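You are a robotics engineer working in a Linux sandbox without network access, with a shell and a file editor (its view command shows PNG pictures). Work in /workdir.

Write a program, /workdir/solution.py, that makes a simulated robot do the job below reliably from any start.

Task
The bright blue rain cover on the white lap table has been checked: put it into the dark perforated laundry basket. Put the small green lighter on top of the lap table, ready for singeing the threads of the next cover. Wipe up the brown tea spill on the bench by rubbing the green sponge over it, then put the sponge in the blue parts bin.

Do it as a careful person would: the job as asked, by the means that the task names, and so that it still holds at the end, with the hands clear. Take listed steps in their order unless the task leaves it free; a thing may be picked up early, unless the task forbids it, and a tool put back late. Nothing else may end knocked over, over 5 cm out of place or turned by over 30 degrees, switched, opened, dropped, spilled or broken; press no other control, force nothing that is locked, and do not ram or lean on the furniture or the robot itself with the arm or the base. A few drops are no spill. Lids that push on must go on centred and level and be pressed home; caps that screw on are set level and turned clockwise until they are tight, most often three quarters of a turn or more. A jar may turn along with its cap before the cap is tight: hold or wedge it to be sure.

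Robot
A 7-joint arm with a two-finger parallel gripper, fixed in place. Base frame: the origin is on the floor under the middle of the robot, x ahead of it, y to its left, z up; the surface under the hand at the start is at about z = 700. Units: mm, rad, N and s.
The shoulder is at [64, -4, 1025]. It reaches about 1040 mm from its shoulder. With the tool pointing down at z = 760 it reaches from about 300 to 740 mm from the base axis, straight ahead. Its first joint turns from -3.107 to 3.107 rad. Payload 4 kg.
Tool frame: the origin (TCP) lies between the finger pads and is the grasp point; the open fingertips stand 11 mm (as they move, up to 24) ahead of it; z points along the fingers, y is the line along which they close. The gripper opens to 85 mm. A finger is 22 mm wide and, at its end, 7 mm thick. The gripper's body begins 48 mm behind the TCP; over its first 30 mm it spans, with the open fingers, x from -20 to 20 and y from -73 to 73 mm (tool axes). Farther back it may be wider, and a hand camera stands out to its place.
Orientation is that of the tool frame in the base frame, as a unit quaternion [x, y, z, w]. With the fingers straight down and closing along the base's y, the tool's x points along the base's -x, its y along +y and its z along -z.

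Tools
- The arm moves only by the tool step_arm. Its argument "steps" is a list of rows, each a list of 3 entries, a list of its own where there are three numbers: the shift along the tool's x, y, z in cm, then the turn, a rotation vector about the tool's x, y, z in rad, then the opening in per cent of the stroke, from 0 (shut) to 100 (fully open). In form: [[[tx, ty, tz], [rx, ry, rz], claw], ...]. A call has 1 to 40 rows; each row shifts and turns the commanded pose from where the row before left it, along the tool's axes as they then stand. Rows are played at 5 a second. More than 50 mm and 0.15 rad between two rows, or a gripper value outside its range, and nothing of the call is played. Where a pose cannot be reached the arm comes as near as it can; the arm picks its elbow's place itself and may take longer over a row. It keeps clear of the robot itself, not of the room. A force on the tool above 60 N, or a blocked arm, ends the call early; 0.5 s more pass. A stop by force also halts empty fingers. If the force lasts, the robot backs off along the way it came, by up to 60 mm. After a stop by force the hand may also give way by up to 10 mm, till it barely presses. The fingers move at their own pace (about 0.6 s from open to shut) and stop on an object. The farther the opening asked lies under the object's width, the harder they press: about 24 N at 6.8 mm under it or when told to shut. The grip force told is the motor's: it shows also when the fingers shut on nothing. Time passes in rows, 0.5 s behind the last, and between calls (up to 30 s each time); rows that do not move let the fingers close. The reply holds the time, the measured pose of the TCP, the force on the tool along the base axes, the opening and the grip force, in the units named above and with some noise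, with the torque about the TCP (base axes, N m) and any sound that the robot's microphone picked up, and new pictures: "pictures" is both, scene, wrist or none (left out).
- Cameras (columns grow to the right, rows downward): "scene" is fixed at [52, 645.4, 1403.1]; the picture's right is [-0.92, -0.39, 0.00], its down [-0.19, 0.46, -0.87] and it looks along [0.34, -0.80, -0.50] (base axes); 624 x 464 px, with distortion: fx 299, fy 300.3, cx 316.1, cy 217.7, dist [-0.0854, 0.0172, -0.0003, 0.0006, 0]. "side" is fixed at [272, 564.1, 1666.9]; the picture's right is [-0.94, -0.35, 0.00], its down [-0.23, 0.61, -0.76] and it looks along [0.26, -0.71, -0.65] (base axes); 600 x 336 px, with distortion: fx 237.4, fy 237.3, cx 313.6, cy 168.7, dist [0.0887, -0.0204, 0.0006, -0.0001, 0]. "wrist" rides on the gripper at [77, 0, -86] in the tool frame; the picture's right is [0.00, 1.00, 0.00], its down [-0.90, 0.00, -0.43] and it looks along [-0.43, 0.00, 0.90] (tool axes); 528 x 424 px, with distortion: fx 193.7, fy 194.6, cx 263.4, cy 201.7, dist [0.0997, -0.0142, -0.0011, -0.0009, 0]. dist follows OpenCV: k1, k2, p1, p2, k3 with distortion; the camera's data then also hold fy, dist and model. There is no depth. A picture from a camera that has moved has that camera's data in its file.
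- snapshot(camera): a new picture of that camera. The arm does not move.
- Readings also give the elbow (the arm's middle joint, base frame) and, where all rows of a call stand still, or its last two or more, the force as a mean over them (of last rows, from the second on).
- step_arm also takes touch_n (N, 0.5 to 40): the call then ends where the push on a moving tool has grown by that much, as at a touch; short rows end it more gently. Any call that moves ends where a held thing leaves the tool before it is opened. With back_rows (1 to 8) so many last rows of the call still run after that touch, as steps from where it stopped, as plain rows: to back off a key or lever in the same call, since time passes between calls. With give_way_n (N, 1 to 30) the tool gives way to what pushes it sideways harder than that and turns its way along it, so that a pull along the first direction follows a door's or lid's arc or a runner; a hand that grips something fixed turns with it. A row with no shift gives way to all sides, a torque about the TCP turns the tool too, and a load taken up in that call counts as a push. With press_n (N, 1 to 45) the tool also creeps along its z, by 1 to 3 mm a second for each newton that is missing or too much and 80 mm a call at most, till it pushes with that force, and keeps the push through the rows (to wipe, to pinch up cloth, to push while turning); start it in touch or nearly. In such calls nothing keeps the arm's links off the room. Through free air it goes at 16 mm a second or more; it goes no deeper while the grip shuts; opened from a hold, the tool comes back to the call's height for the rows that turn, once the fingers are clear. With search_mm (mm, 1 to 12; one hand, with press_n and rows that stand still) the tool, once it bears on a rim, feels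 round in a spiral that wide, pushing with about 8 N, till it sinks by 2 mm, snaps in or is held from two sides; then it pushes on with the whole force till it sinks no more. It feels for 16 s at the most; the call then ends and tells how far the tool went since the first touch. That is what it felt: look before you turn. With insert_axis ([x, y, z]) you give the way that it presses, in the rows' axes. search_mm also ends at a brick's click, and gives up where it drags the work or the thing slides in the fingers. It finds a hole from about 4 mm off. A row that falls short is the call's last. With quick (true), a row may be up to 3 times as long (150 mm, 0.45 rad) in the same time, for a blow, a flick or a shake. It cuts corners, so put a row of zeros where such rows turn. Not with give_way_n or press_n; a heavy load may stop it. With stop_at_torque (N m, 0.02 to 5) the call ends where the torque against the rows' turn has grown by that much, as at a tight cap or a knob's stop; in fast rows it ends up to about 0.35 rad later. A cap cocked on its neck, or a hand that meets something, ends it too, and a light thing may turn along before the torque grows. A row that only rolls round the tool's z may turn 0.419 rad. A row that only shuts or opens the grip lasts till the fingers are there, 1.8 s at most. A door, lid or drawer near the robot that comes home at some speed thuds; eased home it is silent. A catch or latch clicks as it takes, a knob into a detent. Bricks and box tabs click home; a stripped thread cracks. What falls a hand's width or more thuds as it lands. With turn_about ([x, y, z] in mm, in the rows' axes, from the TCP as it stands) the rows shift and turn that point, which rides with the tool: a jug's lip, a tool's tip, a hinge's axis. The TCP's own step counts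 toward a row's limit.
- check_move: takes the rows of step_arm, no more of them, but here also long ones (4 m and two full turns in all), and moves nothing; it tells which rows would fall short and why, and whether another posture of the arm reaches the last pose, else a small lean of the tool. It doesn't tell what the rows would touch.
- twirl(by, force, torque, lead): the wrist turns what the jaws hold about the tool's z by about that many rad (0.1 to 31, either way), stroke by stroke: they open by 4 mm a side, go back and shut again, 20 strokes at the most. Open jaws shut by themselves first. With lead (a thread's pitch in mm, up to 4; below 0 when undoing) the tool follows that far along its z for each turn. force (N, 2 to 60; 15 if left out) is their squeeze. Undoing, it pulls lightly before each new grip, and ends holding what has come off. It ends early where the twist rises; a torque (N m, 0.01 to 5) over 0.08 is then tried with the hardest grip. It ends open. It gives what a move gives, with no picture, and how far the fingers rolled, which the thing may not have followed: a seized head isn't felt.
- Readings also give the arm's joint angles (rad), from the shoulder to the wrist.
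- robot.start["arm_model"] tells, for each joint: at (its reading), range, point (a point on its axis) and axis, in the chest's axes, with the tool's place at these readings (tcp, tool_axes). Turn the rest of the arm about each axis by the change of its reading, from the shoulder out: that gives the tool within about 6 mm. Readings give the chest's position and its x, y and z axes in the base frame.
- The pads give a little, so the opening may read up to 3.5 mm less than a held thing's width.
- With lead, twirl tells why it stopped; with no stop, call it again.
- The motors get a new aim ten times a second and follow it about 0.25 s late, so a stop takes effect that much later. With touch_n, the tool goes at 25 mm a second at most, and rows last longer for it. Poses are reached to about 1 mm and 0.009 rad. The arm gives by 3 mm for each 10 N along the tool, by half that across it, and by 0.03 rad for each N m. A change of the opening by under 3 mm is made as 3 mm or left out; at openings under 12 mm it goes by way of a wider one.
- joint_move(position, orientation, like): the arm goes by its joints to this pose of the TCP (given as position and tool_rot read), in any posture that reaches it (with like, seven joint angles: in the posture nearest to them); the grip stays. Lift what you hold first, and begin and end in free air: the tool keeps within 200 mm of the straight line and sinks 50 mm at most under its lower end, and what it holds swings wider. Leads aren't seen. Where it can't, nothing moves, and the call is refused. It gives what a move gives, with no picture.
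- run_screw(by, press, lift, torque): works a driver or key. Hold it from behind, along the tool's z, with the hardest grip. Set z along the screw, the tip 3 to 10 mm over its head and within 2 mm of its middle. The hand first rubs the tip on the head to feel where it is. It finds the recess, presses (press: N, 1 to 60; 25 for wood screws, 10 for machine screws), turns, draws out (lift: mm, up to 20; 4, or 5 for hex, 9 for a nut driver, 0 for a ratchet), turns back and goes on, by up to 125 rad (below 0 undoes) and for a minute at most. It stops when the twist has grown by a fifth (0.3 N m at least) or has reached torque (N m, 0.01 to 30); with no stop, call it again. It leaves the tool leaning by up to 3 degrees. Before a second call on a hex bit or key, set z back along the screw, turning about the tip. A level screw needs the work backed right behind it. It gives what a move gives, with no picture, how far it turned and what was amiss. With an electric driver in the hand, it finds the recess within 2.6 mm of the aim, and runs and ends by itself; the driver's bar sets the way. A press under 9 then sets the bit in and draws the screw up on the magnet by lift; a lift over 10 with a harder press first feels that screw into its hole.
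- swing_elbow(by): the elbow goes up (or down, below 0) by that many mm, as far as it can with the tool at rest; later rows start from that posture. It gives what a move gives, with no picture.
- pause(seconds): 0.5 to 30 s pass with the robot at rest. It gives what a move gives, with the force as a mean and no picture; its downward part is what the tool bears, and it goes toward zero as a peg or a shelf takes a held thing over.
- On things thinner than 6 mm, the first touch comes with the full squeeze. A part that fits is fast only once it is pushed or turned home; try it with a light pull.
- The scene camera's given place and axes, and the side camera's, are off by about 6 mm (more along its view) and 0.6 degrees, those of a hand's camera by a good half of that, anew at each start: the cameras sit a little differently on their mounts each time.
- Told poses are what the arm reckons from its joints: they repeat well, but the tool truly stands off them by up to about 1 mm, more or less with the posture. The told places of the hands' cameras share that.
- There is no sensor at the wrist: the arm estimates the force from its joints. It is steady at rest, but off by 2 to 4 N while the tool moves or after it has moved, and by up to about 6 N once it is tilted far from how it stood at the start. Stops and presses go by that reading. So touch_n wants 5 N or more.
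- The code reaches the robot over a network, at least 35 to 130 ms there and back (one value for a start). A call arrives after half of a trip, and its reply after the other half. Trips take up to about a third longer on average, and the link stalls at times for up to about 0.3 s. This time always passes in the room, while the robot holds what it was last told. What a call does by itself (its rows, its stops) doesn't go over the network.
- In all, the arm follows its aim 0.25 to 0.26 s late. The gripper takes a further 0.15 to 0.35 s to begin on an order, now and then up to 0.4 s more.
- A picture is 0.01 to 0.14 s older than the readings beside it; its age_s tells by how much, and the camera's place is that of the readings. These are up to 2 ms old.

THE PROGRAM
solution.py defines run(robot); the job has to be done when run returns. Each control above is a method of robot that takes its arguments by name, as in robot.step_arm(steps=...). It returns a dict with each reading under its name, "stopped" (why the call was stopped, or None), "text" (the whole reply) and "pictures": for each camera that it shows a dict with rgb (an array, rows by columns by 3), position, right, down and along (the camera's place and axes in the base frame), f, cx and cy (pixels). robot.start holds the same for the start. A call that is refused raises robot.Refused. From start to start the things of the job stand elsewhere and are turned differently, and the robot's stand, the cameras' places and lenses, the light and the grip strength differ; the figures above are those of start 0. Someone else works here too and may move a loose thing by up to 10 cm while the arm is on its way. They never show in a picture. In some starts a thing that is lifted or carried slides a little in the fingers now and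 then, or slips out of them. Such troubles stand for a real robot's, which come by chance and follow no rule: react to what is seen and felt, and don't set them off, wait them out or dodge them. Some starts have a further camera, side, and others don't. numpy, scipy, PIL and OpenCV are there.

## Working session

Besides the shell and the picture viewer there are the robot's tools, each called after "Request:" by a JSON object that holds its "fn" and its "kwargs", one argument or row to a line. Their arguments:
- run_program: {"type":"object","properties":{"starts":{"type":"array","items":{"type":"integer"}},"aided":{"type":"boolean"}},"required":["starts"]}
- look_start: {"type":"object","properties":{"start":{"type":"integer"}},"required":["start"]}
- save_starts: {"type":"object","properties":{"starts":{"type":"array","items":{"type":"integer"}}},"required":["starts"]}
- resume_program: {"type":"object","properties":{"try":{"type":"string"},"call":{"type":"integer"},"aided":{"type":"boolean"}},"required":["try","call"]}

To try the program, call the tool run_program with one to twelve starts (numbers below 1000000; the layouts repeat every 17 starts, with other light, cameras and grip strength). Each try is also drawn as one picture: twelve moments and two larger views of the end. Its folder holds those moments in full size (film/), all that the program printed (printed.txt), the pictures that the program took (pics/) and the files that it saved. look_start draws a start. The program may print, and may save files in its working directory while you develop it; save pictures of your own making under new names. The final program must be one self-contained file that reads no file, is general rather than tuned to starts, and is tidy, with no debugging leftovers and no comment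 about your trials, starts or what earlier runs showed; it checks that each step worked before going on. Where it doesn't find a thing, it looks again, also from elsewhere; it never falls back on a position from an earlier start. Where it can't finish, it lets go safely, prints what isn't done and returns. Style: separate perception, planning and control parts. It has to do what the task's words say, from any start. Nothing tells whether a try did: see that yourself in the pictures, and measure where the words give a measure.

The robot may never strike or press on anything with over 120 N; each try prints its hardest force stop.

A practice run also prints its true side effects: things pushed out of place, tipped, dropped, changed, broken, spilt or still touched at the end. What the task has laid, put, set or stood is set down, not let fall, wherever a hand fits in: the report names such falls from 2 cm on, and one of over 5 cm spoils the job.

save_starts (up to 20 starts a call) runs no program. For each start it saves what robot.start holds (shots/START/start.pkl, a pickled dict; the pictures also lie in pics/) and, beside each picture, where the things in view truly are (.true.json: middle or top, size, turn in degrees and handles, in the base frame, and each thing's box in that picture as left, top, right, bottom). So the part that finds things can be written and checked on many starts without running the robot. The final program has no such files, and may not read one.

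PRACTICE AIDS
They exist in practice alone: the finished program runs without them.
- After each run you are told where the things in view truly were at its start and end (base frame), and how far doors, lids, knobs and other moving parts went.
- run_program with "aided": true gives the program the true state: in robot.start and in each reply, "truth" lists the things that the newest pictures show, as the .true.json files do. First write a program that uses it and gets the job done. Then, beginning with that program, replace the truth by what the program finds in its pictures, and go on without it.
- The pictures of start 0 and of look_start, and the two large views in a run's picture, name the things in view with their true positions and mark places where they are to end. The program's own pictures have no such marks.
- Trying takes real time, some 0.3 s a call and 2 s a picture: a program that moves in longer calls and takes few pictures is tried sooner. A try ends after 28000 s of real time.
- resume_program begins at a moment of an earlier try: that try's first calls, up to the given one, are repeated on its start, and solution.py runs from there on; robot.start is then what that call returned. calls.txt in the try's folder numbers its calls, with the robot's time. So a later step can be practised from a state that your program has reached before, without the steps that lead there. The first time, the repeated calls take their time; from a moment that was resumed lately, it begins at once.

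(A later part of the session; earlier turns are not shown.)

```bash
cd /workdir && cat src/p1*.py
```

```text
# ======================================================================================
# Perception
# ======================================================================================

def disc(radius):
    return cv2.getStructuringElement(cv2.MORPH_ELLIPSE, (2 * radius + 1,) * 2)


def opened(mask, radius):
    return cv2.morphologyEx(mask.astype(np.uint8), cv2.MORPH_OPEN, disc(radius)) > 0


def closed(mask, radius):
    return cv2.morphologyEx(mask.astype(np.uint8), cv2.MORPH_CLOSE, disc(radius)) > 0


def grown(mask, radius):
    return cv2.dilate(mask.astype(np.uint8), disc(radius)) > 0


def blobs(mask, least):
    """The connected parts of a mask that have at least so many pixels, largest first."""
    _, labels, stats, _ = cv2.connectedComponentsWithStats(mask.astype(np.uint8))
    areas = stats[1:, cv2.CC_STAT_AREA]
    return [labels == i + 1 for i in np.argsort(-areas) if areas[i] >= least]


def pixels_of(mask):
    return np.argwhere(mask)[:, ::-1].astype(float)


class View:
    """A hand-camera picture, undistorted and white-balanced, with its colour masks."""

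    def __init__(self, picture, pose, opening, held_length=0.0):
        self.told = (np.array(picture["position"], float),
                     np.array([picture["right"], picture["down"], picture["along"]], float))
        self.origin, self.axes = self.told
        self.lens = np.array([[picture["f"], 0, picture["cx"]],
                              [0, picture.get("fy", picture["f"]), picture["cy"]], [0, 0, 1.0]])
        raw = np.asarray(picture["rgb"], np.float32)
        self.shape = raw.shape[:2]
        maps = cv2.initUndistortRectifyMap(
            self.lens, np.array(picture.get("dist", np.zeros(5)), float), None, self.lens,
            self.shape[::-1], cv2.CV_32FC1)
        rgb = cv2.remap(cv2.GaussianBlur(raw, (0, 0), 0.6), *maps, cv2.INTER_LINEAR)
        self.framed = cv2.remap(np.ones(self.shape, np.float32), *maps, cv2.INTER_LINEAR) > 0.99
        self.usable = self.framed & ~self._hand(pose, opening, held_length)
        bright = rgb.max(axis=2)
        neutral = self.usable & (np.ptp(rgb, axis=2) < 0.2 * bright) & (bright > 45) & (bright < 240)
        if neutral.sum() > 2000:
            rgb = rgb / np.median(rgb[neutral] / rgb[neutral].mean(axis=1, keepdims=True), axis=0)
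        self.rgb = rgb.astype(np.float32) + 1.0
        self.red, self.green, self.blue = np.moveaxis(self.rgb, 2, 0)

    def remount(self, error):
        """Correct the camera's place by a shift and a turn, both in its own axes."""
        origin, axes = self.told
        self.origin = origin + error[:3] @ axes
        self.axes = Rotation.from_rotvec(error[3:]).as_matrix().T @ axes

    def overlook(self, mask):
        self.usable = self.usable & ~grown(mask, 3)

    def _hand(self, pose, opening, held_length):
        """The pixels that the gripper, or what it holds, may hide."""
        eye = (self.origin - pose.at) @ pose.axes
        rays = self.rays(np.moveaxis(np.indices(self.shape)[::-1], 0, 2)) @ pose.axes
        hidden = np.zeros(self.shape, bool)
        half, tip = opening / 2, fingertip_reach(opening)
        for x in {20.0, 0.0, -20.0, held_length / 2}:
            steps = (x - eye[0]) / np.minimum(rays[..., 0], -1e-6)
            y, z = np.abs(eye[1] + steps * rays[..., 1]), eye[2] + steps * rays[..., 2]
            if abs(x) <= 20:
                hidden |= (y > half - 7) & (y < half + 14) & (z < tip + 4 - abs(x) / 2)
                hidden |= (y < 82) & (z < -16) & ((y > half - 14) | (z < -47))
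            if held_length:
                hidden |= (y < half + 18) & (z < tip + 22)
        return hidden

    def project(self, points):
        """The pixels of base-frame points; far outside the picture for those behind it."""
        local = (np.asarray(points, float) - self.origin) @ self.axes.T
        depth = local[..., 2:]
        return np.where(depth > 5, (local / np.maximum(depth, 5) @ self.lens.T)[..., :2], -1e4)

    def rays(self, pixels):
        flat = (np.asarray(pixels, float) - self.lens[:2, 2]) / self.lens.diagonal()[:2]
        return flat @ self.axes[:2] + self.axes[2]

    def on_plane(self, pixels, z):
        rays = self.rays(pixels)
        return self.origin + rays * (z - self.origin[2]) / np.minimum(rays[..., 2:], -1e-3)

    def sample(self, image, points):
        """The image's values where a two-dimensional array of points appears in it."""
        uv = np.clip(self.project(points), -1e4, 1e4).astype(np.float32)
        return cv2.remap(np.asarray(image, np.float32), uv[..., 0], uv[..., 1], cv2.INTER_LINEAR)

    def sees(self, points):
        return self.sample(self.usable, np.reshape(points, (1, -1, 3)))[0] > 0.99

    def outline(self, parts):
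        """The mask that convex solids, each given by its corners, would fill."""
        mask = np.zeros(self.shape, np.uint8)
        for corners in parts:
            uv = self.project(corners)
            if np.abs(uv).max() < 9000:
                hull = cv2.convexHull(np.round(uv * 16).astype(np.int32))
                cv2.fillConvexPoly(mask, hull, 1, cv2.LINE_8, 4)
        return mask

    @cached_property
    def bright_blue(self):
        return closed((self.blue > 40) & (self.green < 0.36 * self.blue)
                      & (self.red < 0.22 * self.blue), 2)

    @cached_property
    def dull_blue(self):
        """Any blue but the turquoise and violet of the mats."""
        return closed((self.blue > 22) & (self.green < 0.76 * self.blue)
                      & (self.red < 0.7 * self.blue) & (self.red < self.green), 2)

    @cached_property
    def bin_blue(self):
        return self.dull_blue & ~self.bright_blue

    @cached_property
    def leaf_green(self):
        return ((self.green > 25) & (self.red < 0.78 * self.green) & (self.blue < 0.72 * self.green)
                & (self.green - np.maximum(self.red, self.blue) > 10))

    @cached_property
    def tea_brown(self):
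        return ((self.red - self.blue > 0.16 * self.green) & (self.blue > 0.55 * self.green)
                & (self.red > self.green) & (self.red < 1.26 * self.green))

    @cached_property
    def dark(self):
        bright = self.rgb.max(axis=2)
        limit = 0.3 * np.percentile(bright[self.usable], 90)
        return closed((bright < limit) & (self.red > 1.05 * self.blue), 3)

    @cached_property
    def pale(self):
        """White or pastel, as the lap table's top and its prints are."""
        bright = self.rgb.max(axis=2)
        light = bright > 0.62 * np.percentile(bright[self.usable], 95)
        warm = np.minimum(self.red, self.green * 1.45) > 0.9 * self.blue
        return closed(light & warm & (self.green > 0.6 * bright) & (self.red > 0.8 * bright), 2)

    @cached_property
    def table_top(self):
        return self.pale | self.bright_blue


def miss_angle(first, second, first_pixels, second_pixels):
    """By what angle the rays of matched pixels in two views miss each other."""
    base = second.origin - first.origin
    a, b = (rays / np.linalg.norm(rays, axis=1, keepdims=True)
            for rays in (first.rays(first_pixels), second.rays(second_pixels)))
    across_a, across_b = np.cross(base, a), np.cross(base, b)
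    return (across_a * b).sum(axis=1) / np.sqrt((across_a ** 2 + across_b ** 2).sum(axis=1))


def mount_error(views):
    """How the hand camera sits off its told place, from spots seen in several views."""
    sift, matcher = cv2.SIFT_create(1200, contrastThreshold=0.02), cv2.BFMatcher()
    spots = [sift.detectAndCompute(np.clip(view.rgb.mean(axis=2), 0, 255).astype(np.uint8),
                                   (~grown(~view.usable, 5)).astype(np.uint8)) for view in views]
    pairs = []
    for i, j in itertools.combinations(range(len(views)), 2):
        if min(len(spots[i][0]), len(spots[j][0])) < 10:
            continue
        if np.linalg.norm(views[i].origin - views[j].origin) < 60:
            continue
        good = [best for best, rival in matcher.knnMatch(spots[i][1], spots[j][1], k=2)
                if best.distance < 0.75 * rival.distance]
        if len(good) >= 5:
            a = np.array([spots[i][0][match.queryIdx].pt for match in good])
            b = np.array([spots[j][0][match.trainIdx].pt for match in good])
            near = np.abs(miss_angle(views[i], views[j], a, b)) < 0.04
            pairs.append((views[i], views[j], a[near], b[near]))
    spread = np.array([3.0] * 3 + [0.006] * 3)

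    def residuals(scaled):
        for view in views:
            view.remount(scaled * spread)
        return np.concatenate([miss_angle(*pair) / 0.002 for pair in pairs] + [scaled / 2])

    return least_squares(residuals, np.zeros(6), loss="cauchy", diff_step=1e-3).x * spread


def level_grid(x_range, y_range, z, step):
    x, y = np.meshgrid(np.arange(*x_range, step), np.arange(*y_range, step), indexing="ij")
    return np.dstack([x, y, np.full(x.shape, float(z))])


def grid_round(middle, reach, z, step):
    return level_grid((middle[0] - reach, middle[0] + reach),
                      (middle[1] - reach, middle[1] + reach), z, step)


def vote(views, colour, grid):
    """For each grid point: the share of views in which it has the colour, and their number."""
    seen = sum(view.sample(view.usable, grid) for view in views)
    hits = sum(view.sample(getattr(view, colour) & view.usable, grid) for view in views)
    return hits / np.maximum(seen, 1e-3), seen


def rounded(length, width, z, radius=0.0):
    """The corners of a level rectangle with rounded corners."""
    points = []
    for k, (sx, sy) in enumerate([(1, 1), (-1, 1), (-1, -1), (1, -1)]):
        middle = np.array([sx * (length / 2 - radius), sy * (width / 2 - radius), z])
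        angles = (k + np.linspace(0, 1, 4 if radius else 1)) * np.pi / 2
        points += [middle + radius * heading(angle) for angle in angles]
    return np.array(points)


def slab(length, width, low, high, radius=0.0):
    return np.vstack([rounded(length, width, low, radius), rounded(length, width, high, radius)])


def bin_walls():
    """Floor, low front, back and sides of the parts bin, whose front is at +x."""
    end, top = BIN[0] / 2, BIN[2] - 3
    profile = [(10 - end, 0), (end - 12, 0), (end, 66), (end, top), (-end, top)]

    def solid(edge, offsets):
        return np.array([(x, side * (BIN[1] / 2 - 5 + 5 * z / top - inward), z)
                         for x, z in edge for side, inward in offsets])

    across = [solid(edge, [(1, 0), (-1, 0)]) for edge in (profile[:3], profile[::4])]
    return across + [solid(profile, [(side, 0), (side, 5)]) for side in (1, -1)]


BIN_SHAPE = bin_walls()
TABLE_SHAPE = [slab(*TABLE[:2], TABLE[2] - 12, TABLE[2], 55)]
BASKET_SHAPE = [np.vstack([rounded(BASKET[0] + 10, BASKET[1] + 10, BASKET[2] - 5, 50),
                           rounded(*BASKET_FOOT, 4, 30)])]


def fit_outline(views, masks, shape, guess):
    """Shift and turn a solid until its outlines cover the masks best in all the views."""
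    gains = [(2 * mask.astype(np.float32) - 1) * view.usable for view, mask in zip(views, masks)]
    span = max(guess.size[:2])

    def placed(change):
        shift = np.array([change[0], change[1], 0.0])
        return replace(guess, foot=guess.foot + shift, yaw=guess.yaw + 2 * change[2] / span)

    def outlines(change):
        thing = placed(change)
        parts = [thing.to_base(part) for part in shape]
        return [view.outline(parts) for view in views]

    def loss(change):
        return -sum(cv2.sumElems(gain * drawn)[0] for gain, drawn in zip(gains, outlines(change)))

    best = np.zeros(3)
    for step in (0.08 * span, 0.015 * span):
        simplex = np.vstack([best, best + step * np.eye(3)])
        best = minimize(loss, best, method="Nelder-Mead", options=dict(
            initial_simplex=simplex, xatol=0.3, fatol=3, maxfev=120)).x
    drawn = [(mask > 0) & view.usable for view, mask in zip(views, outlines(best))]
    filled = sum((mask & seen).sum() for mask, seen in zip(drawn, masks))
    area = sum((mask | (grown(mask, 12) & seen & view.usable)).sum()
               for view, mask, seen in zip(views, drawn, masks))
    return replace(placed(best), match=filled / max(area, 1))


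def rough_place(views, colour, size, z, ring=0.0):
    """Where in the robot's reach a rectangle (or its rim) at height z has the colour most."""
    step = max(size[0] / 50, 5.0)
    grid = level_grid((100, 1250), (-1050, 950), z, step)
    share, seen = vote(views, colour, grid)
    gain = ((2 * share - 1) * np.minimum(seen, 2) / 2).astype(np.float32)
    cells = grid_round((0, 0), 0.75 * size[0], 0, step)
    best = (-np.inf, None, None)
    for yaw in np.arange(0, np.pi, np.pi / 18):
        inset = Thing(np.zeros(3), yaw, size).inset(cells)
        inside = (inset > 0) & ((inset < ring) | (ring == 0))
        border = (inset <= 0) & (inset > -3 * step)
        kernel = inside / inside.sum() - 0.4 * border / border.sum()
        score = cv2.filter2D(gain, -1, kernel.astype(np.float32), borderType=cv2.BORDER_CONSTANT)
        index = np.unravel_index(score.argmax(), score.shape)
        if score[index] > best[0]:
            best = (score[index], grid[index], yaw)
    return Thing(np.array([best[1][0], best[1][1], BENCH]), best[2], size)


def showing(views, thing, share=0.3):
    """The views in which at least that share of the thing's top is to be seen."""
    own = level_grid((-0.5, 0.51), (-0.5, 0.51), 1.0, 0.2) * thing.size
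    return [view for view in views if view.sees(thing.to_base(own)).mean() >= share]


def find_table(views):
    guess = rough_place(views, "table_top", TABLE, BENCH + TABLE[2])
    views = showing(views, guess)
    if not views:
        return None
    table = fit_outline(views, [view.table_top for view in views], TABLE_SHAPE, guess)
    return table if table.match > 0.7 else None


def find_basket(views):
    guess = rough_place(views, "dark", BASKET, BENCH + BASKET[2] - 10, ring=30)
    views = showing(views, guess)
    if not views:
        return None
    masks = [binary_fill_holes(view.dark) for view in views]
    fits = [fit_outline(views, masks, BASKET_SHAPE, replace(guess, yaw=guess.yaw + extra))
            for extra in (0, np.pi / 2)]
    basket = max(fits, key=lambda fit: fit.match)
    return basket if basket.match > 0.45 else None


def find_bin(views, earlier=None):
    guess = rough_place(views, "bin_blue", BIN, BENCH + 0.6 * BIN[2])
    views = showing(views, guess, 0.5)
    if not views:
        return None
    masks = [binary_fill_holes(view.dull_blue) for view in views]
    guesses = [replace(guess, yaw=guess.yaw + quarter * np.pi / 2) for quarter in range(4)]
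    fits = [fit_outline(views, masks, BIN_SHAPE, start) for start in guesses + [earlier] if start]
    found = max(fits, key=lambda fit: fit.match)
    return found if found.match > 0.8 else None


def bin_has_moved(view, parts_bin):
    seen = fit_outline([view], [binary_fill_holes(view.dull_blue)], BIN_SHAPE, parts_bin)
    return seen.match < 0.6 or distance(seen.foot, parts_bin.foot) + 100 * abs(seen.yaw - parts_bin.yaw) > 20


def green_inside(views, parts_bin):
    """Whether all the views agree on something green that lies low in the bin."""
    grid = grid_round(parts_bin.foot, 130, BENCH + 25, 3)
    green, seen = vote(views, "leaf_green", grid)
    return ((green > 0.9) & (seen > 0.9) & (parts_bin.inset(grid) > 0)).sum() * 9 > 400


def whole_blobs(view, mask, least):
    """The blobs of a mask that neither the hand nor the picture's edge cuts off."""
    rim = grown(~view.usable, 1)
    return [blob for blob in blobs(mask & view.usable, least) if (blob & rim).sum() < 4]


def match_box(view, blob, look, floor):
    """Lay a box on the floor so that its upper, painted part covers the blob best."""
    size, pixels = look.size, pixels_of(blob)
    points = view.on_plane(pixels, floor + size[2])[:, :2]
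    if not 0.5 * size[0] < np.ptp(points, axis=0).max() < 2.2 * size[0]:
        return None
    middle, sides, degrees = cv2.minAreaRect(points.astype(np.float32))
    yaw = np.radians(degrees) + (np.pi / 2 if sides[1] > sides[0] else 0)
    box = Thing(np.array([*middle, floor]), yaw, size)
    solid = slab(*size[:2], (1 - look.painted) * size[2], size[2])
    for _ in range(3):
        drawn = view.outline([box.to_base(solid)]) > 0
        if not drawn.any():
            return None
        seen, modelled = view.on_plane([pixels.mean(axis=0), pixels_of(drawn).mean(axis=0)], box.top)
        box.foot = box.foot + seen - modelled
    box.match = (drawn & blob).sum() / (drawn | blob).sum()
    return box


def has_black_head(view, box):
    """Whether one end of a green box runs on into a black piece, as the lighter's does."""
    patch = level_grid((-3, 4), (-3, 4), box.size[2], 3)
    brightness = view.rgb.max(axis=2)
    beyond = (box.size[0] + LIGHTER_HEAD) / 2
    body, *ends = (view.sample(brightness, box.to_base(patch + [x, 0, 0])).mean()
                   for x in (0, beyond, -beyond))
    return min(ends) < 0.7 * body


def sightings(view, kind, floor):
    """The boxes of one kind that a view may show, each with how well it matches."""
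    for look in kind.looks:
        for blob in whole_blobs(view, getattr(view, look.colour), 12):
            box = match_box(view, blob, look, floor)
            if box:
                redness = np.median(view.red[blob] / view.green[blob])
                right_shade = look.redness[0] < redness < look.redness[1]
                right_end = not kind.black_head or has_black_head(view, box)
                box.match *= look.likelihood * (1 if right_shade else 0.7) * (1 if right_end else 0.7)
                yield box


def find_box(views, kind, floor, allowed):
    """The likeliest box of one kind on a floor, among the places that are allowed."""
    seen = [[box for box in sightings(view, kind, floor) if allowed(box.foot)] for view in views]

    def support(box):
        same = [[other.match for other in boxes
                 if other.size == box.size and distance(other.foot, box.foot) < 25] for boxes in seen]
        return sum(max(matches) - kind.doubtful for matches in same if matches) + 0.1 * box.match

    best = max(itertools.chain(*seen), key=support, default=None)
    return best if best and best.match > kind.doubtful and support(best) > 0.1 else None


def box_is_there(view, box, kind):
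    """Whether the top of a box still shows its colour where it was found."""
    top = box.to_base(level_grid((-0.3, 0.31), (-0.3, 0.31), 1.0, 0.1) * box.size)
    return max(view.sample(getattr(view, look.colour), top).mean() for look in kind.looks) > 0.6


def between_fingers(view, pose, colours):
    """Whether one of the colours shows at the fingertips."""
    spots = pose.to_base(level_grid((8, 30), (-8, 9), 24, 2))
    return max(view.sample(getattr(view, colour), spots).mean() for colour in colours) > 0.25


def find_spill(views, allowed):
    """The points of the brown patch that looks most like tea: flat, and on bare bench."""
    grid = level_grid((100, 800), (-900, 900), BENCH, 3)
    brown, seen = vote(views, "tea_brown", grid)

    def oddness(blob):
        surround = grown(blob, 8) & ~grown(blob, 3)
        view = max(views, key=lambda view: view.sees(grid[blob | surround]).mean())
        inner, outer = (view.sample(view.rgb, grid[part][None])[0] for part in (blob, surround))
        unrest = (outer.std(axis=0) / outer.mean(axis=0)).max()
        redness = np.median(inner[:, 0] / inner[:, 1])
        return unrest / 0.12 + brown[surround].mean() / 0.05 + max(redness - 1.08, 0) / 0.025

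    patches = [blob for blob in blobs(opened((brown > 0.55) & (seen > 1.5), 3), 60)
               if allowed(grid[blob].mean(axis=0))]
    best = min(patches, key=oddness, default=None)
    return None if best is None or oddness(best) > 2.5 else grid[grown(best, 1)]


def spill_left(views, spill):
    """The points round a wiped spill that are still brown, and the share of it that was seen."""
    grid = grid_round(spill.mean(axis=0), np.ptp(spill, axis=0).max() / 2 + 40, BENCH, 2)
    brown, seen = vote(views, "tea_brown", grid)
    in_sight = np.any([view.sees(spill) for view in views], axis=0)
    return grid[opened((brown > 0.55) & (seen > 0.9), 2)], in_sight.mean()


def floating_patches(views, colour, areas):
    """Middles of blobs of one colour and of a given true area that two views agree on."""
    spots = []
    for view in views:
        for blob in blobs(getattr(view, colour) & view.usable, 25):
            ray = view.rays(pixels_of(blob).mean(axis=0))
            length = np.linalg.norm(ray)
            spots.append((view.origin, ray / length, blob.sum() / view.lens[0, 0] ** 2 / length ** 3))
    for (start, ray, angle), (other_start, other_ray, other_angle) in itertools.combinations(spots, 2):
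        if distance(start, other_start) < 60 or ray @ other_ray > 0.995:
            continue
        ranges = np.linalg.lstsq(np.column_stack([ray, -other_ray]), other_start - start, rcond=None)[0]
        ends = start + ranges[0] * ray, other_start + ranges[1] * other_ray
        small, large = sorted(np.array([angle, other_angle]) * ranges ** 2)
        agree = distance(*ends) < 6 + 0.25 * np.sqrt(small) and large < 2.5 * small
        if agree and ranges.min() > 60 and areas[0] < small and large < areas[1]:
            yield np.mean(ends, axis=0)


def densest(points, radius):
    """The middle of the tightest crowd among the points, if there are any."""
    crowds = [[other for other in points if distance(point, other) < radius] for point in points]
    return np.median(max(crowds, key=len), axis=0) if crowds else None


def find_bottle(views, allowed):
    """The water bottle, by its blue cap."""
    caps = [point for point in floating_patches(views, "bin_blue", (400, 2600))
            if abs(point[2] - BENCH - BOTTLE[2]) < 35 and allowed(point)]
    cap = densest(caps, 25)
    return None if cap is None else Thing(np.array([cap[0], cap[1], BENCH]), 0.0, BOTTLE)


def locate_cover(views, allowed):
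    """Roughly where in space the cover is, wherever it has come to lie."""
    patches = floating_patches(views, "bright_blue", (2000, 70000))
    return densest([point for point in patches if allowed(point)], 60)


@dataclass
class Cloth:
    """The points that a cloth covers on a level, and how far each is from its edge."""
    points: np.ndarray
    depth: np.ndarray

    @property
    def middle(self):
        return np.average(self.points, axis=0, weights=self.depth ** 2)


def find_cloth(views, grid, allowed):
    """The largest bright blue patch on a level grid, among the places that are allowed."""
    step = distance(grid[0, 0], grid[0, 1])
    blue, _ = vote(views, "bright_blue", grid)
    patches = blobs(binary_fill_holes(closed((blue > 0.5) & allowed(grid), 2)), 1500 / step ** 2)
    if not patches:
        return None
    depth = cv2.distanceTransform(np.pad(patches[0], 1).astype(np.uint8), cv2.DIST_L2, 5)
    return Cloth(grid[patches[0]], step * depth[1:-1, 1:-1][patches[0]])


def cloth_is_there(view, cloth):
    """Whether the inner part of a cloth still shows where it was found."""
    inner = cloth.points[cloth.depth > 0.15 * cloth.depth.max()]
    inner = inner[view.sees(inner)]
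    return len(inner) > 0 and view.sample(closed(view.bright_blue, 7), inner[None]).mean() > 0.88


def cover_on_rim(views, basket):
    """Whether some of the cover hangs over the basket's rim."""
    grid = grid_round(basket.foot, 320, basket.top, 5)
    blue, seen = vote(views, "bright_blue", grid)
    inset = basket.inset(grid)
    return ((blue > 0.9) & (seen > 1.5) & (inset > 0) & (inset < 20)).sum() > 12
```

```bash
cd /workdir && cat src/p2*.py src/p3*.py
```

```text
# ======================================================================================
# Planning
# ======================================================================================

def hand_axes(yaw, lean=0.0, toward=None):
    """Fingers down with the camera on the side of `yaw`, then leant to point `toward`."""
    down = np.column_stack([heading(yaw), -heading(yaw + np.pi / 2), -UP])
    return leaning(lean, yaw if toward is None else toward) @ down


def leaning(lean, toward):
    return turn(heading(toward - np.pi / 2), lean)


def hand_spheres(opening):
    """Rows of x, y, z and radius in the tool frame: the fingers, and the rest of the hand."""
    half, tip = opening / 2, fingertip_reach(opening)
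    finger = [(7, half + 4, tip - 4, 4), (-7, half + 4, tip - 4, 4), (5, half + 6, tip - 18, 7),
              (-5, half + 6, tip - 18, 7)]
    linkage = [(0, half + 13, tip - 40, 14), (0, half / 2 + 33, -52, 20), (0, half / 2 + 28, -82, 20),
               (0, 18, -70, 22), (-45, 14, -90, 9), (-45, 14, -112, 9)]
    cameras = [(73, 8, -98, 9), (84, 8, -93, 9), (90, 8, -106, 9), (79, 8, -111, 9), (52, 3, -110, 12),
               (60, 22, -150, 24)]
    wrist = [(0, 0, -112, 39), (0, 0, -150, 42), (0, 0, -190, 45), (0, 0, -230, 45), (0, 0, -270, 47)]

    def mirrored(rows):
        return np.vstack([rows, np.array(rows) * [1, -1, 1, 1]])

    return mirrored(finger), np.vstack([mirrored(linkage + cameras), wrist])


def outline_distance(own, half, radius):
    """The signed level distance from a rectangle with rounded corners."""
    beyond = np.abs(own[:, :2]) - half + radius
    return np.linalg.norm(np.maximum(beyond, 0), axis=1) + np.minimum(beyond.max(axis=1), 0) - radius


def block_distance(thing, points, radius):
    own = thing.to_own(points)
    level, above = outline_distance(own, np.array(thing.size[:2]) / 2, radius), own[:, 2] - thing.size[2]
    return np.hypot(np.maximum(level, 0), np.maximum(above, 0)) + np.minimum(np.maximum(level, above), 0)


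def tub_distance(thing, points, foot, wall, radius):
    """The distance from the walls of an open container that narrows toward its foot."""
    own = thing.to_own(points)
    height = np.clip(own[:, 2:] / thing.size[2], 0, 1)
    half = (foot + height * np.subtract(thing.size[:2], foot) - wall) / 2
    above = np.maximum(own[:, 2] - thing.size[2] + wall / 2, 0)
    return np.hypot(outline_distance(own, half, radius), above) - wall / 2


@dataclass
class Room:
    """The standing things that the hand has to keep clear of."""
    table: Thing = None
    basket: Thing = None
    bin: Thing = None
    bottle: Thing = None

    def floor_distance(self, points):
        gaps = points[:, 2] - BENCH
        return np.minimum(gaps, block_distance(self.table, points, 40)) if self.table else gaps

    def wall_distance(self, points):
        gaps = [np.full(len(points), np.inf)]
        if self.basket:
            gaps.append(tub_distance(self.basket, points, BASKET_FOOT, 26, 40))
        if self.bin:
            gaps.append(tub_distance(self.bin, points, (BIN[0] - 20, BIN[1] - 8), 6, 0))
        if self.bottle:
            gaps.append(block_distance(self.bottle, points, BOTTLE[0] / 2))
        return np.min(gaps, axis=0)

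    def over_table(self, points):
        return self.table.inset(points) > 0

    def open_bench(self, point):
        """Whether a point lies over a part of the bench that nothing stands on."""
        covered = any(thing and thing.inset(point) > 0 for thing in (self.table, self.basket, self.bin))
        return 120 < point[0] < 800 and not covered


class Linkage:
    """The arm as two links from the shoulder to the wrist, with the elbow up."""

    ROLL_LIMIT = 2.3

    def __init__(self, start):
        model = start["arm_model"]
        places = np.array([*model["point"], model["tcp"]]) @ np.array(start["chest axes"])
        places += start["chest position"]
        self.shoulder = np.array([places[0, 0], places[0, 1], places[1, 2]])
        self.upper, self.fore, self.hand = (distance(places[i], places[i + 2]) for i in (1, 3, 5))
        folded = model["range"][3][1]
        self.nearest = abs(self.upper + self.fore * np.exp(1j * folded)) + 4
        self.farthest = self.upper + self.fore - 12
        self.bend_limit = model["range"][5][1] - 0.06

    def bearing(self, point):
        return float(np.arctan2(point[1] - self.shoulder[1], point[0] - self.shoulder[0]))

    def radius(self, points):
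        return np.linalg.norm((points - self.shoulder)[..., :2], axis=-1)

    def wrist(self, pose):
        return pose.at - self.hand * pose.axes[:, 2]

    def posture(self, pose):
        """The joint angles and the elbow's place that come nearest to a pose."""
        wrist = self.wrist(pose)
        bearing, span = self.bearing(wrist), distance(wrist, self.shoulder)
        cosine = (span ** 2 - self.upper ** 2 - self.fore ** 2) / (2 * self.upper * self.fore)
        fold = np.arccos(np.clip(cosine, -1, 1))
        pitch = (np.arccos((wrist[2] - self.shoulder[2]) / span)
                 - np.angle(self.upper + self.fore * np.exp(1j * fold)))
        elbow = self.shoulder + self.upper * (np.sin(pitch) * heading(bearing) + np.cos(pitch) * UP)
        bend = np.arccos((wrist - elbow) @ pose.axes[:, 2] / distance(wrist, elbow))
        roll = wrap(np.arctan2(pose.axes[1, 0], pose.axes[0, 0]) - bearing)
        return np.array([bearing, pitch, 0.0, fold, 0.0, bend, roll]), elbow

    def slack(self, pose):
        """How well a pose is within reach, in mm or hundredths of a rad; below zero it is not."""
        angles, _ = self.posture(pose)
        span = distance(self.wrist(pose), self.shoulder)
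        return min(span - self.nearest, self.farthest - span,
                   100 * (self.bend_limit - angles[5]), 100 * (self.ROLL_LIMIT - abs(angles[6])))

    def within_reach(self, pose):
        """The pose, moved toward or away from the robot as far as the arm's length demands."""
        wrist = self.wrist(pose)
        radius, rise = self.radius(wrist), wrist[2] - self.shoulder[2]
        least, most = (np.sqrt(max(span ** 2 - rise ** 2, 0))
                       for span in (self.nearest + 1, self.farthest - 1))
        shift = (np.clip(radius, least, most) - radius) * heading(self.bearing(wrist))
        return Pose(pose.at + shift, pose.axes)

    def swing(self, start, goal):
        """Poses from one to the other, on a curve round the robot and without a full roll."""
        def polar(pose):
            wrist = self.wrist(pose)
            bearing = self.bearing(wrist)
            twist = Pose(wrist, hand_axes(bearing)).turn_to(pose)
            return np.array([bearing, self.radius(wrist), wrist[2], *twist])

        def pose_at(bearing, radius, height, *twist):
            axes = hand_axes(bearing) @ turn(twist, 1.0)
            wrist = self.shoulder * [1, 1, 0] + radius * heading(bearing) + height * UP
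            return self.within_reach(Pose(wrist + self.hand * axes[:, 2], axes))

        first, last = polar(start), polar(goal)
        count = 1 + int(max(distance(start.at, goal.at) / 38, np.abs(last - first)[[0, 3, 4, 5]].max() / 0.1))
        return [pose_at(*values) for values in np.linspace(first, last, count + 1)[1:-1]] + [goal]


@dataclass
class Grip:
    """How a thing is held: the pose in which it was taken, and where it then lay."""
    pose: Pose
    thing: Thing
    kind: Kind
    opening: float

    @property
    def yaw(self):
        """The heading of the thing's end that is on the camera's side."""
        ahead = heading(self.thing.yaw) @ self.pose.axes[:, 0] > 0
        return self.thing.yaw + (0 if ahead else np.pi)

    def carrying(self, foot, rotation):
        """The pose that has the thing's foot at this place, turned by this rotation."""
        return Pose(foot + rotation @ (self.pose.at - self.thing.foot), rotation @ self.pose.axes)

    def spheres(self, pose):
        """The held thing as spheres in the base frame, with the hand at this pose."""
        length, width, height = self.thing.size
        radius = min(width, height) / 2
        own = slab(length - 2 * radius, width - 2 * radius, radius, height - radius)
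        in_hand = (self.thing.to_base(own) - self.pose.at) @ self.pose.axes
        return np.column_stack([pose.to_base(in_hand), np.full(len(own), radius)])


@dataclass
class Dangle:
    """The cover as it hangs from a pinch: the pose in which it was taken, and its length."""
    pose: Pose
    length: float

    def spheres(self, pose):
        middles = pose.at + 30 * pose.axes[:, 2] * [1, 1, 0] - np.outer([70, self.length - 55], UP)
        return np.column_stack([middles, [55.0, 55.0]])


class Planner:
    """Chooses hand poses and paths that are within reach and clear of the room."""

    def __init__(self, start):
        self.linkage, self.room = Linkage(start), Room()
        hand = pose_of(start)
        self.camera = (start["pictures"]["wrist"]["position"] - hand.at) @ hand.axes

    def clearance(self, poses, opening, load=None, landing=False):
        """The least gap between robot and room; when landing, fingers and load may touch a floor."""
        fingers, body = hand_spheres(opening)
        hard, soft = [], []
        for pose in poses:
            forearm = np.linspace(self.linkage.wrist(pose), self.linkage.posture(pose)[1], 6)
            hard += [np.column_stack([pose.to_base(body[:, :3]), body[:, 3]]),
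                     np.column_stack([forearm, np.full(6, 52.0)])]
            soft += [np.column_stack([pose.to_base(fingers[:, :3]), fingers[:, 3]])]
            soft += [load.spheres(pose)] if load else []
        everything = np.vstack(hard + soft)
        aloft = np.vstack(hard) if landing else everything
        return min((self.room.wall_distance(everything[:, :3]) - everything[:, 3]).min(),
                   (self.room.floor_distance(aloft[:, :3]) - aloft[:, 3]).min())

    def column(self, pose, height):
        """Poses from this one straight up by a height, as far as the arm's length allows."""
        steps = np.linspace(0, height, 2 + int(abs(height) / 40))[1:]
        return [pose] + [self.linkage.within_reach(pose.raised(step)) for step in steps]

    def route(self, start, goal, opening, load=None):
        """The lowest path up, across and down that keeps well clear of everything."""
        wanted = min(self.clearance([start, goal], opening, load), 30) - 2
        low, high = sorted([start.at[2], goal.at[2]])
        paths = []
        for level in [low, high] + list(high + np.array([40, 80, 130, 190, 260, 340, 420])):
            up, down = (self.column(pose, max(level - pose.at[2], 0)) for pose in (start, goal))
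            across = self.linkage.swing(up[-1], down[-1])
            path = up[1:] + across + down[::-1][1:]
            if min(self.linkage.slack(pose) for pose in across) < -6:
                continue
            near = distance(start.at[:2], goal.at[:2]) < 40 and np.linalg.norm(start.turn_to(goal)) < 0.3
            margin = min(self.clearance(path, opening, load) - wanted,
                         self.clearance(across, opening, load) - (wanted if near else 30))
            if margin >= 0:
                return path
            paths.append((margin, path))
        margin, path = max(paths, key=lambda entry: entry[0], default=(-np.inf, None))
        if margin < -22 or margin + wanted < 0 < wanted:
            raise Setback("no clear way for the hand")
        return path

    def best(self, options, opening, roomy, load=None, rise=160):
        """Of (pose, cost) options to land at, the one best in reach, clearance and cost."""
        ranked = []
        for pose, cost in options:
            slack = self.linkage.slack(pose)
            if slack >= 0:
                roll = self.linkage.posture(pose)[0][6]
                ranked.append((cost + 1.5 * roll ** 2 + 0.3 * max(15 - slack, 0), pose))
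        choice, least = None, np.inf
        for cost, pose in sorted(ranked, key=lambda entry: entry[0]):
            if cost >= least:
                break
            gap = self.clearance(self.column(pose, rise), opening, load, landing=True)
            cost += 2 * max(roomy - gap, 0)
            if gap > 2 and cost < least:
                choice, least = pose, cost
        if choice is None:
            raise Setback("no room for the hand")
        return choice

    def outward(self, radius, bearing, height, lean):
        at = self.linkage.shoulder * [1, 1, 0] + radius * heading(bearing) + height * UP
        return Pose(at, hand_axes(bearing, lean))

    def survey(self, again=False):
        """High poses that show the bench near the robot, and then all that stands farther out."""
        shift = 1.0 if again else 0.0
        near = [Pose(np.array([x, y - 110 * shift, 1180.0]), hand_axes(0.0, 0.15))
                for x, y in [(300, 420), (390, 30), (310, -360)]]
        far = [self.outward(540, bearing + 0.2 * shift, 1240, 0.8) for bearing in (-0.8, -0.38, 0.05, 0.48)]
        return near + far

    def vantages(self, target, span, aside, opening, load):
        """Two poses, side by side, that have a point in the part of the picture free of the hand."""
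        bearing = self.linkage.bearing(target)
        sight = np.array([0.0 if load else -0.12, 0.0, 1.0])
        options = []
        for lean, roll, farther in itertools.product(
                np.arange(-0.4, 1.0, 0.05), (0, -0.7, 0.7, -1.4, 1.4), (0, 60, 140)):
            axes = hand_axes(bearing + roll, lean, bearing)
            poses = [Pose(target - axes @ ((span + farther) * sight + self.camera + [0, side * aside, 0]), axes)
                     for side in (-1, 1)]
            slack = min(self.linkage.slack(pose) for pose in poses)
            if slack > 0:
                options.append((40 * abs(lean - 0.1) + 8 * abs(roll) + farther / 6, poses))
        for _, poses in sorted(options, key=lambda option: option[0]):
            if self.clearance(poses, opening, load) > 32:
                return poses
        raise Setback("no place to look from")

    def hover(self, pose, height):
        return self.linkage.within_reach(pose.raised(height))

    def grasp(self, box, kind, opening, current):
        """A pose that takes a box across its width, with the fingertips just off the floor."""
        tips = np.array([(x, y * width / 2, fingertip_reach(width)) for x in (-11, 11) for y in (-1, 1)
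                         for width in (box.size[1] * max(kind.squeeze, 0.6), opening)])
        options = []
        for yaw, lean, list_, shift in itertools.product(
                (box.yaw, box.yaw + np.pi), np.arange(-0.4, 0.41, 0.1), (0, -0.1, 0.1, -0.2, 0.2),
                (0, -9, 9, -16, 16)):
            axes = leaning(list_, yaw + np.pi / 2) @ hand_axes(yaw, lean)
            middle = box.foot + shift * heading(yaw) - 16 * axes[:, 2] * [1, 1, 0]
            pose = Pose(middle + (kind.tip_gap - (tips @ axes[2]).min()) * UP, axes)
            cost = (25 * abs(lean - kind.lean) + 70 * abs(list_) + 0.6 * abs(shift)
                    + 2 * np.linalg.norm(current.turn_to(pose)))
            options.append((pose, cost))
        return self.best(options, opening, roomy=14)

    def pinch(self, cloth, opening, attempt):
        """A pose that pinches a cloth well inside its edge; each attempt tries another spot."""
        bearing = self.linkage.bearing(cloth.middle)
        wish = cloth.middle - min(0.45 * cloth.depth.max(), 45) * heading(bearing + 1.3 * attempt)
        inner = cloth.points[cloth.depth > 0.4 * cloth.depth.max()]
        spots = inner[np.argsort(np.linalg.norm(inner - wish, axis=1))[[0, len(inner) // 8, len(inner) // 3]]]
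        options = [(Pose(spot, hand_axes(bearing + yaw, lean, bearing)),
                    distance(spot, wish) / 4 + 30 * abs(lean - 0.5) + 5 * abs(yaw))
                   for spot in spots for lean in np.arange(0, 0.91, 0.05) for yaw in (0, -0.7, 0.7, -1.4, 1.4)]
        return self.best(options, opening, roomy=10)

    def into_basket(self, opening):
        """A pose low in the basket, as near to its middle as the arm can get."""
        basket = self.room.basket
        bearing = self.linkage.bearing(basket.foot)
        options = []
        for back, aside, height, lean in itertools.product(
                range(0, 101, 12), (0, -15, 15, -35, 35), (135, 150, 165), np.arange(0.2, 0.81, 0.05)):
            at = basket.foot - back * heading(bearing) + aside * heading(bearing + np.pi / 2) + height * UP
            options.append((Pose(at, hand_axes(bearing, lean)),
                            np.hypot(back, aside) / 6 + (height - 135) / 2 + 10 * lean))
        return self.best(options, opening, roomy=35, rise=320)

    def onto_table(self, grip):
        """A pose that sets the held thing down near the middle of the lap table."""
        table = self.room.table
        options = []
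        for along, across in itertools.product((0, -50, 50, -100, 100), (0, -25, 25, -50, 50)):
            foot = table.to_base([along, across, TABLE[2]])
            bearing = self.linkage.bearing(foot)
            for yaw, tip in itertools.product(np.arange(-2.0, 2.1, 0.4), np.arange(0, 0.41, 0.05)):
                rotation = leaning(tip, bearing) @ turn(UP, bearing + yaw - grip.yaw)
                options.append((grip.carrying(foot + 0.45 * tip * grip.thing.size[0] * UP, rotation),
                                abs(along) / 12 + abs(across) / 8 + 120 * tip))
        return self.best(options, grip.opening + 24, roomy=15, rise=40)

    def into_bin(self, grip, opening):
        """A pose that sets the held thing on the floor of the parts bin."""
        parts_bin = self.room.bin
        options = []
        for quarter, along, ahead, tip, list_ in itertools.product(
                range(4), (0, -20, 20), range(-12, 29, 5), np.arange(-0.3, 0.31, 0.05), (0, -0.12, 0.12)):
            yaw = parts_bin.yaw + quarter * np.pi / 2
            rotation = leaning(list_, yaw + np.pi / 2) @ leaning(tip, yaw) @ turn(UP, yaw - grip.yaw)
            foot = parts_bin.to_base([along, 0, 3 + 0.4 * np.hypot(tip, list_) * grip.thing.size[0]])
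            options.append((grip.carrying(foot + ahead * heading(yaw), rotation),
                            abs(along) / 8 + abs(ahead) / 10 + 30 * abs(tip) + 50 * abs(list_)))
        return self.best(options, opening, roomy=14, load=grip)

    def wipe(self, grip, spill, attempt):
        """Poses that rub the held sponge to and fro over the whole spill, lane by lane."""
        length, width, _ = grip.thing.size
        middle = spill.mean(axis=0)
        bearing = self.linkage.bearing(middle)
        plans = []
        for roll, tip in itertools.product(np.arange(-2.0, 2.1, 0.4), (0, 0.05, 0.1, 0.15, 0.2)):
            area = Thing(middle, bearing + roll, grip.thing.size)
            rotation = leaning(tip, bearing + np.pi) @ turn(UP, area.yaw - grip.yaw)
            own = area.to_own(spill)
            low, high = own.min(axis=0), own.max(axis=0)
            spread = max((high[0] - low[0] - length) / 2 + 16, 6)
            lanes = (low[0] + high[0]) / 2 + np.linspace(-spread, spread, 2 + int(spread / 20))
            ends = [low[1] - width / 2 - 14, high[1] + width / 2 + 14]
            path = []
            for lane in [*lanes, lanes.mean(), lanes.mean()]:
                path += [grip.carrying(area.to_base([lane, end, 0]), rotation) for end in ends]
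                ends.reverse()
            slack = min(self.linkage.slack(pose) for pose in path)
            gap = self.clearance(path + [path[0].raised(60), path[-1].raised(60)], grip.opening, grip, True)
            if slack > 0 and gap > 3:
                cost = 100 * tip + 3 * abs(roll - 0.8 * attempt) + 2 * max(20 - gap, 0) + max(6 - slack, 0)
                plans.append((cost, path))
        if not plans:
            raise Setback("no room to wipe")
        return min(plans, key=lambda plan: plan[0])[1]


# ======================================================================================
# Control
# ======================================================================================

class Arm:
    """Turns poses into calls to the robot, and keeps its newest reading."""

    STROKE = 85.0
    TOUCH = 6.0

    def __init__(self, robot):
        self.robot, self.reading = robot, robot.start
        self.asked = min(self.opening, self.STROKE)

    @property
    def pose(self):
        return pose_of(self.reading)

    @property
    def opening(self):
        return float(self.reading["gripper_width"])

    def row(self, shift=(0, 0, 0), twist=(0, 0, 0)):
        return [[float(x) / 10 for x in shift], [float(x) for x in twist], 100 * self.asked / self.STROKE]

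    def rows(self, path, step):
        rows, here = [], self.pose
        for pose in path:
            shift, twist = pose.at - here.at, here.turn_to(pose)
            count = int(np.ceil(max(np.linalg.norm(shift) / step, np.linalg.norm(twist) / 0.14) - 1e-3))
            for i in range(count):
                axes = here.axes @ turn(twist, i / count)
                rows.append(self.row(shift @ axes / count, twist / count))
            here = pose
        return rows

    def play(self, rows, **options):
        """Play rows; tells whether they ended at a touch, and raises at any other stop."""
        for first in range(0, len(rows), 40):
            self.reading = self.robot.step_arm(steps=rows[first:first + 40], **options)
            stop = self.reading["stopped"]
            if stop and "as much as was asked" in stop:
                return True
            if stop:
                raise Setback(stop.split(";")[0])
        return False

    def follow(self, path, step=45):
        self.play(self.rows(path, step))
        if distance(self.pose.at, path[-1].at) > 12 or np.linalg.norm(self.pose.turn_to(path[-1])) > 0.1:
            raise Setback("the arm fell short of a pose")

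    def feel(self, path, tolerance):
        """Creep along a path till something is touched; tells how far its end was still off."""
        for _ in range(4):
            before = self.pose.at
            left = [pose for pose in path[:-1] if pose.at[2] < before[2] - 1] + path[-1:]
            touched = self.play(self.rows(left, 20), touch_n=self.TOUCH)
            remaining = distance(self.pose.at, path[-1].at)
            if not touched or remaining < tolerance or distance(self.pose.at, before) < 6:
                break
        return remaining

    @property
    def push(self):
        """The force that the tool reads against its fingers' direction."""
        return float(-np.array(self.reading["force"]) @ self.pose.axes[:, 2])

    def rub(self, path, force):
        """Follow a level path at the present height, pressing down all the way."""
        height = self.pose.at[2]
        self.play(self.rows([pose.raised(height - pose.at[2]) for pose in path], 12), press_n=force)

    def grip(self, opening):
        self.asked = float(np.clip(opening, 0, self.STROKE))
        self.play([self.row()] * 3)

    def reposture(self, pose, angles):
        self.reading = self.robot.joint_move(
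            position=pose.at.tolist(), orientation=Rotation.from_matrix(pose.axes).as_quat().tolist(),
            like=angles.tolist())

    def picture(self):
        return self.robot.snapshot(camera="wrist")["pictures"]["wrist"]
```

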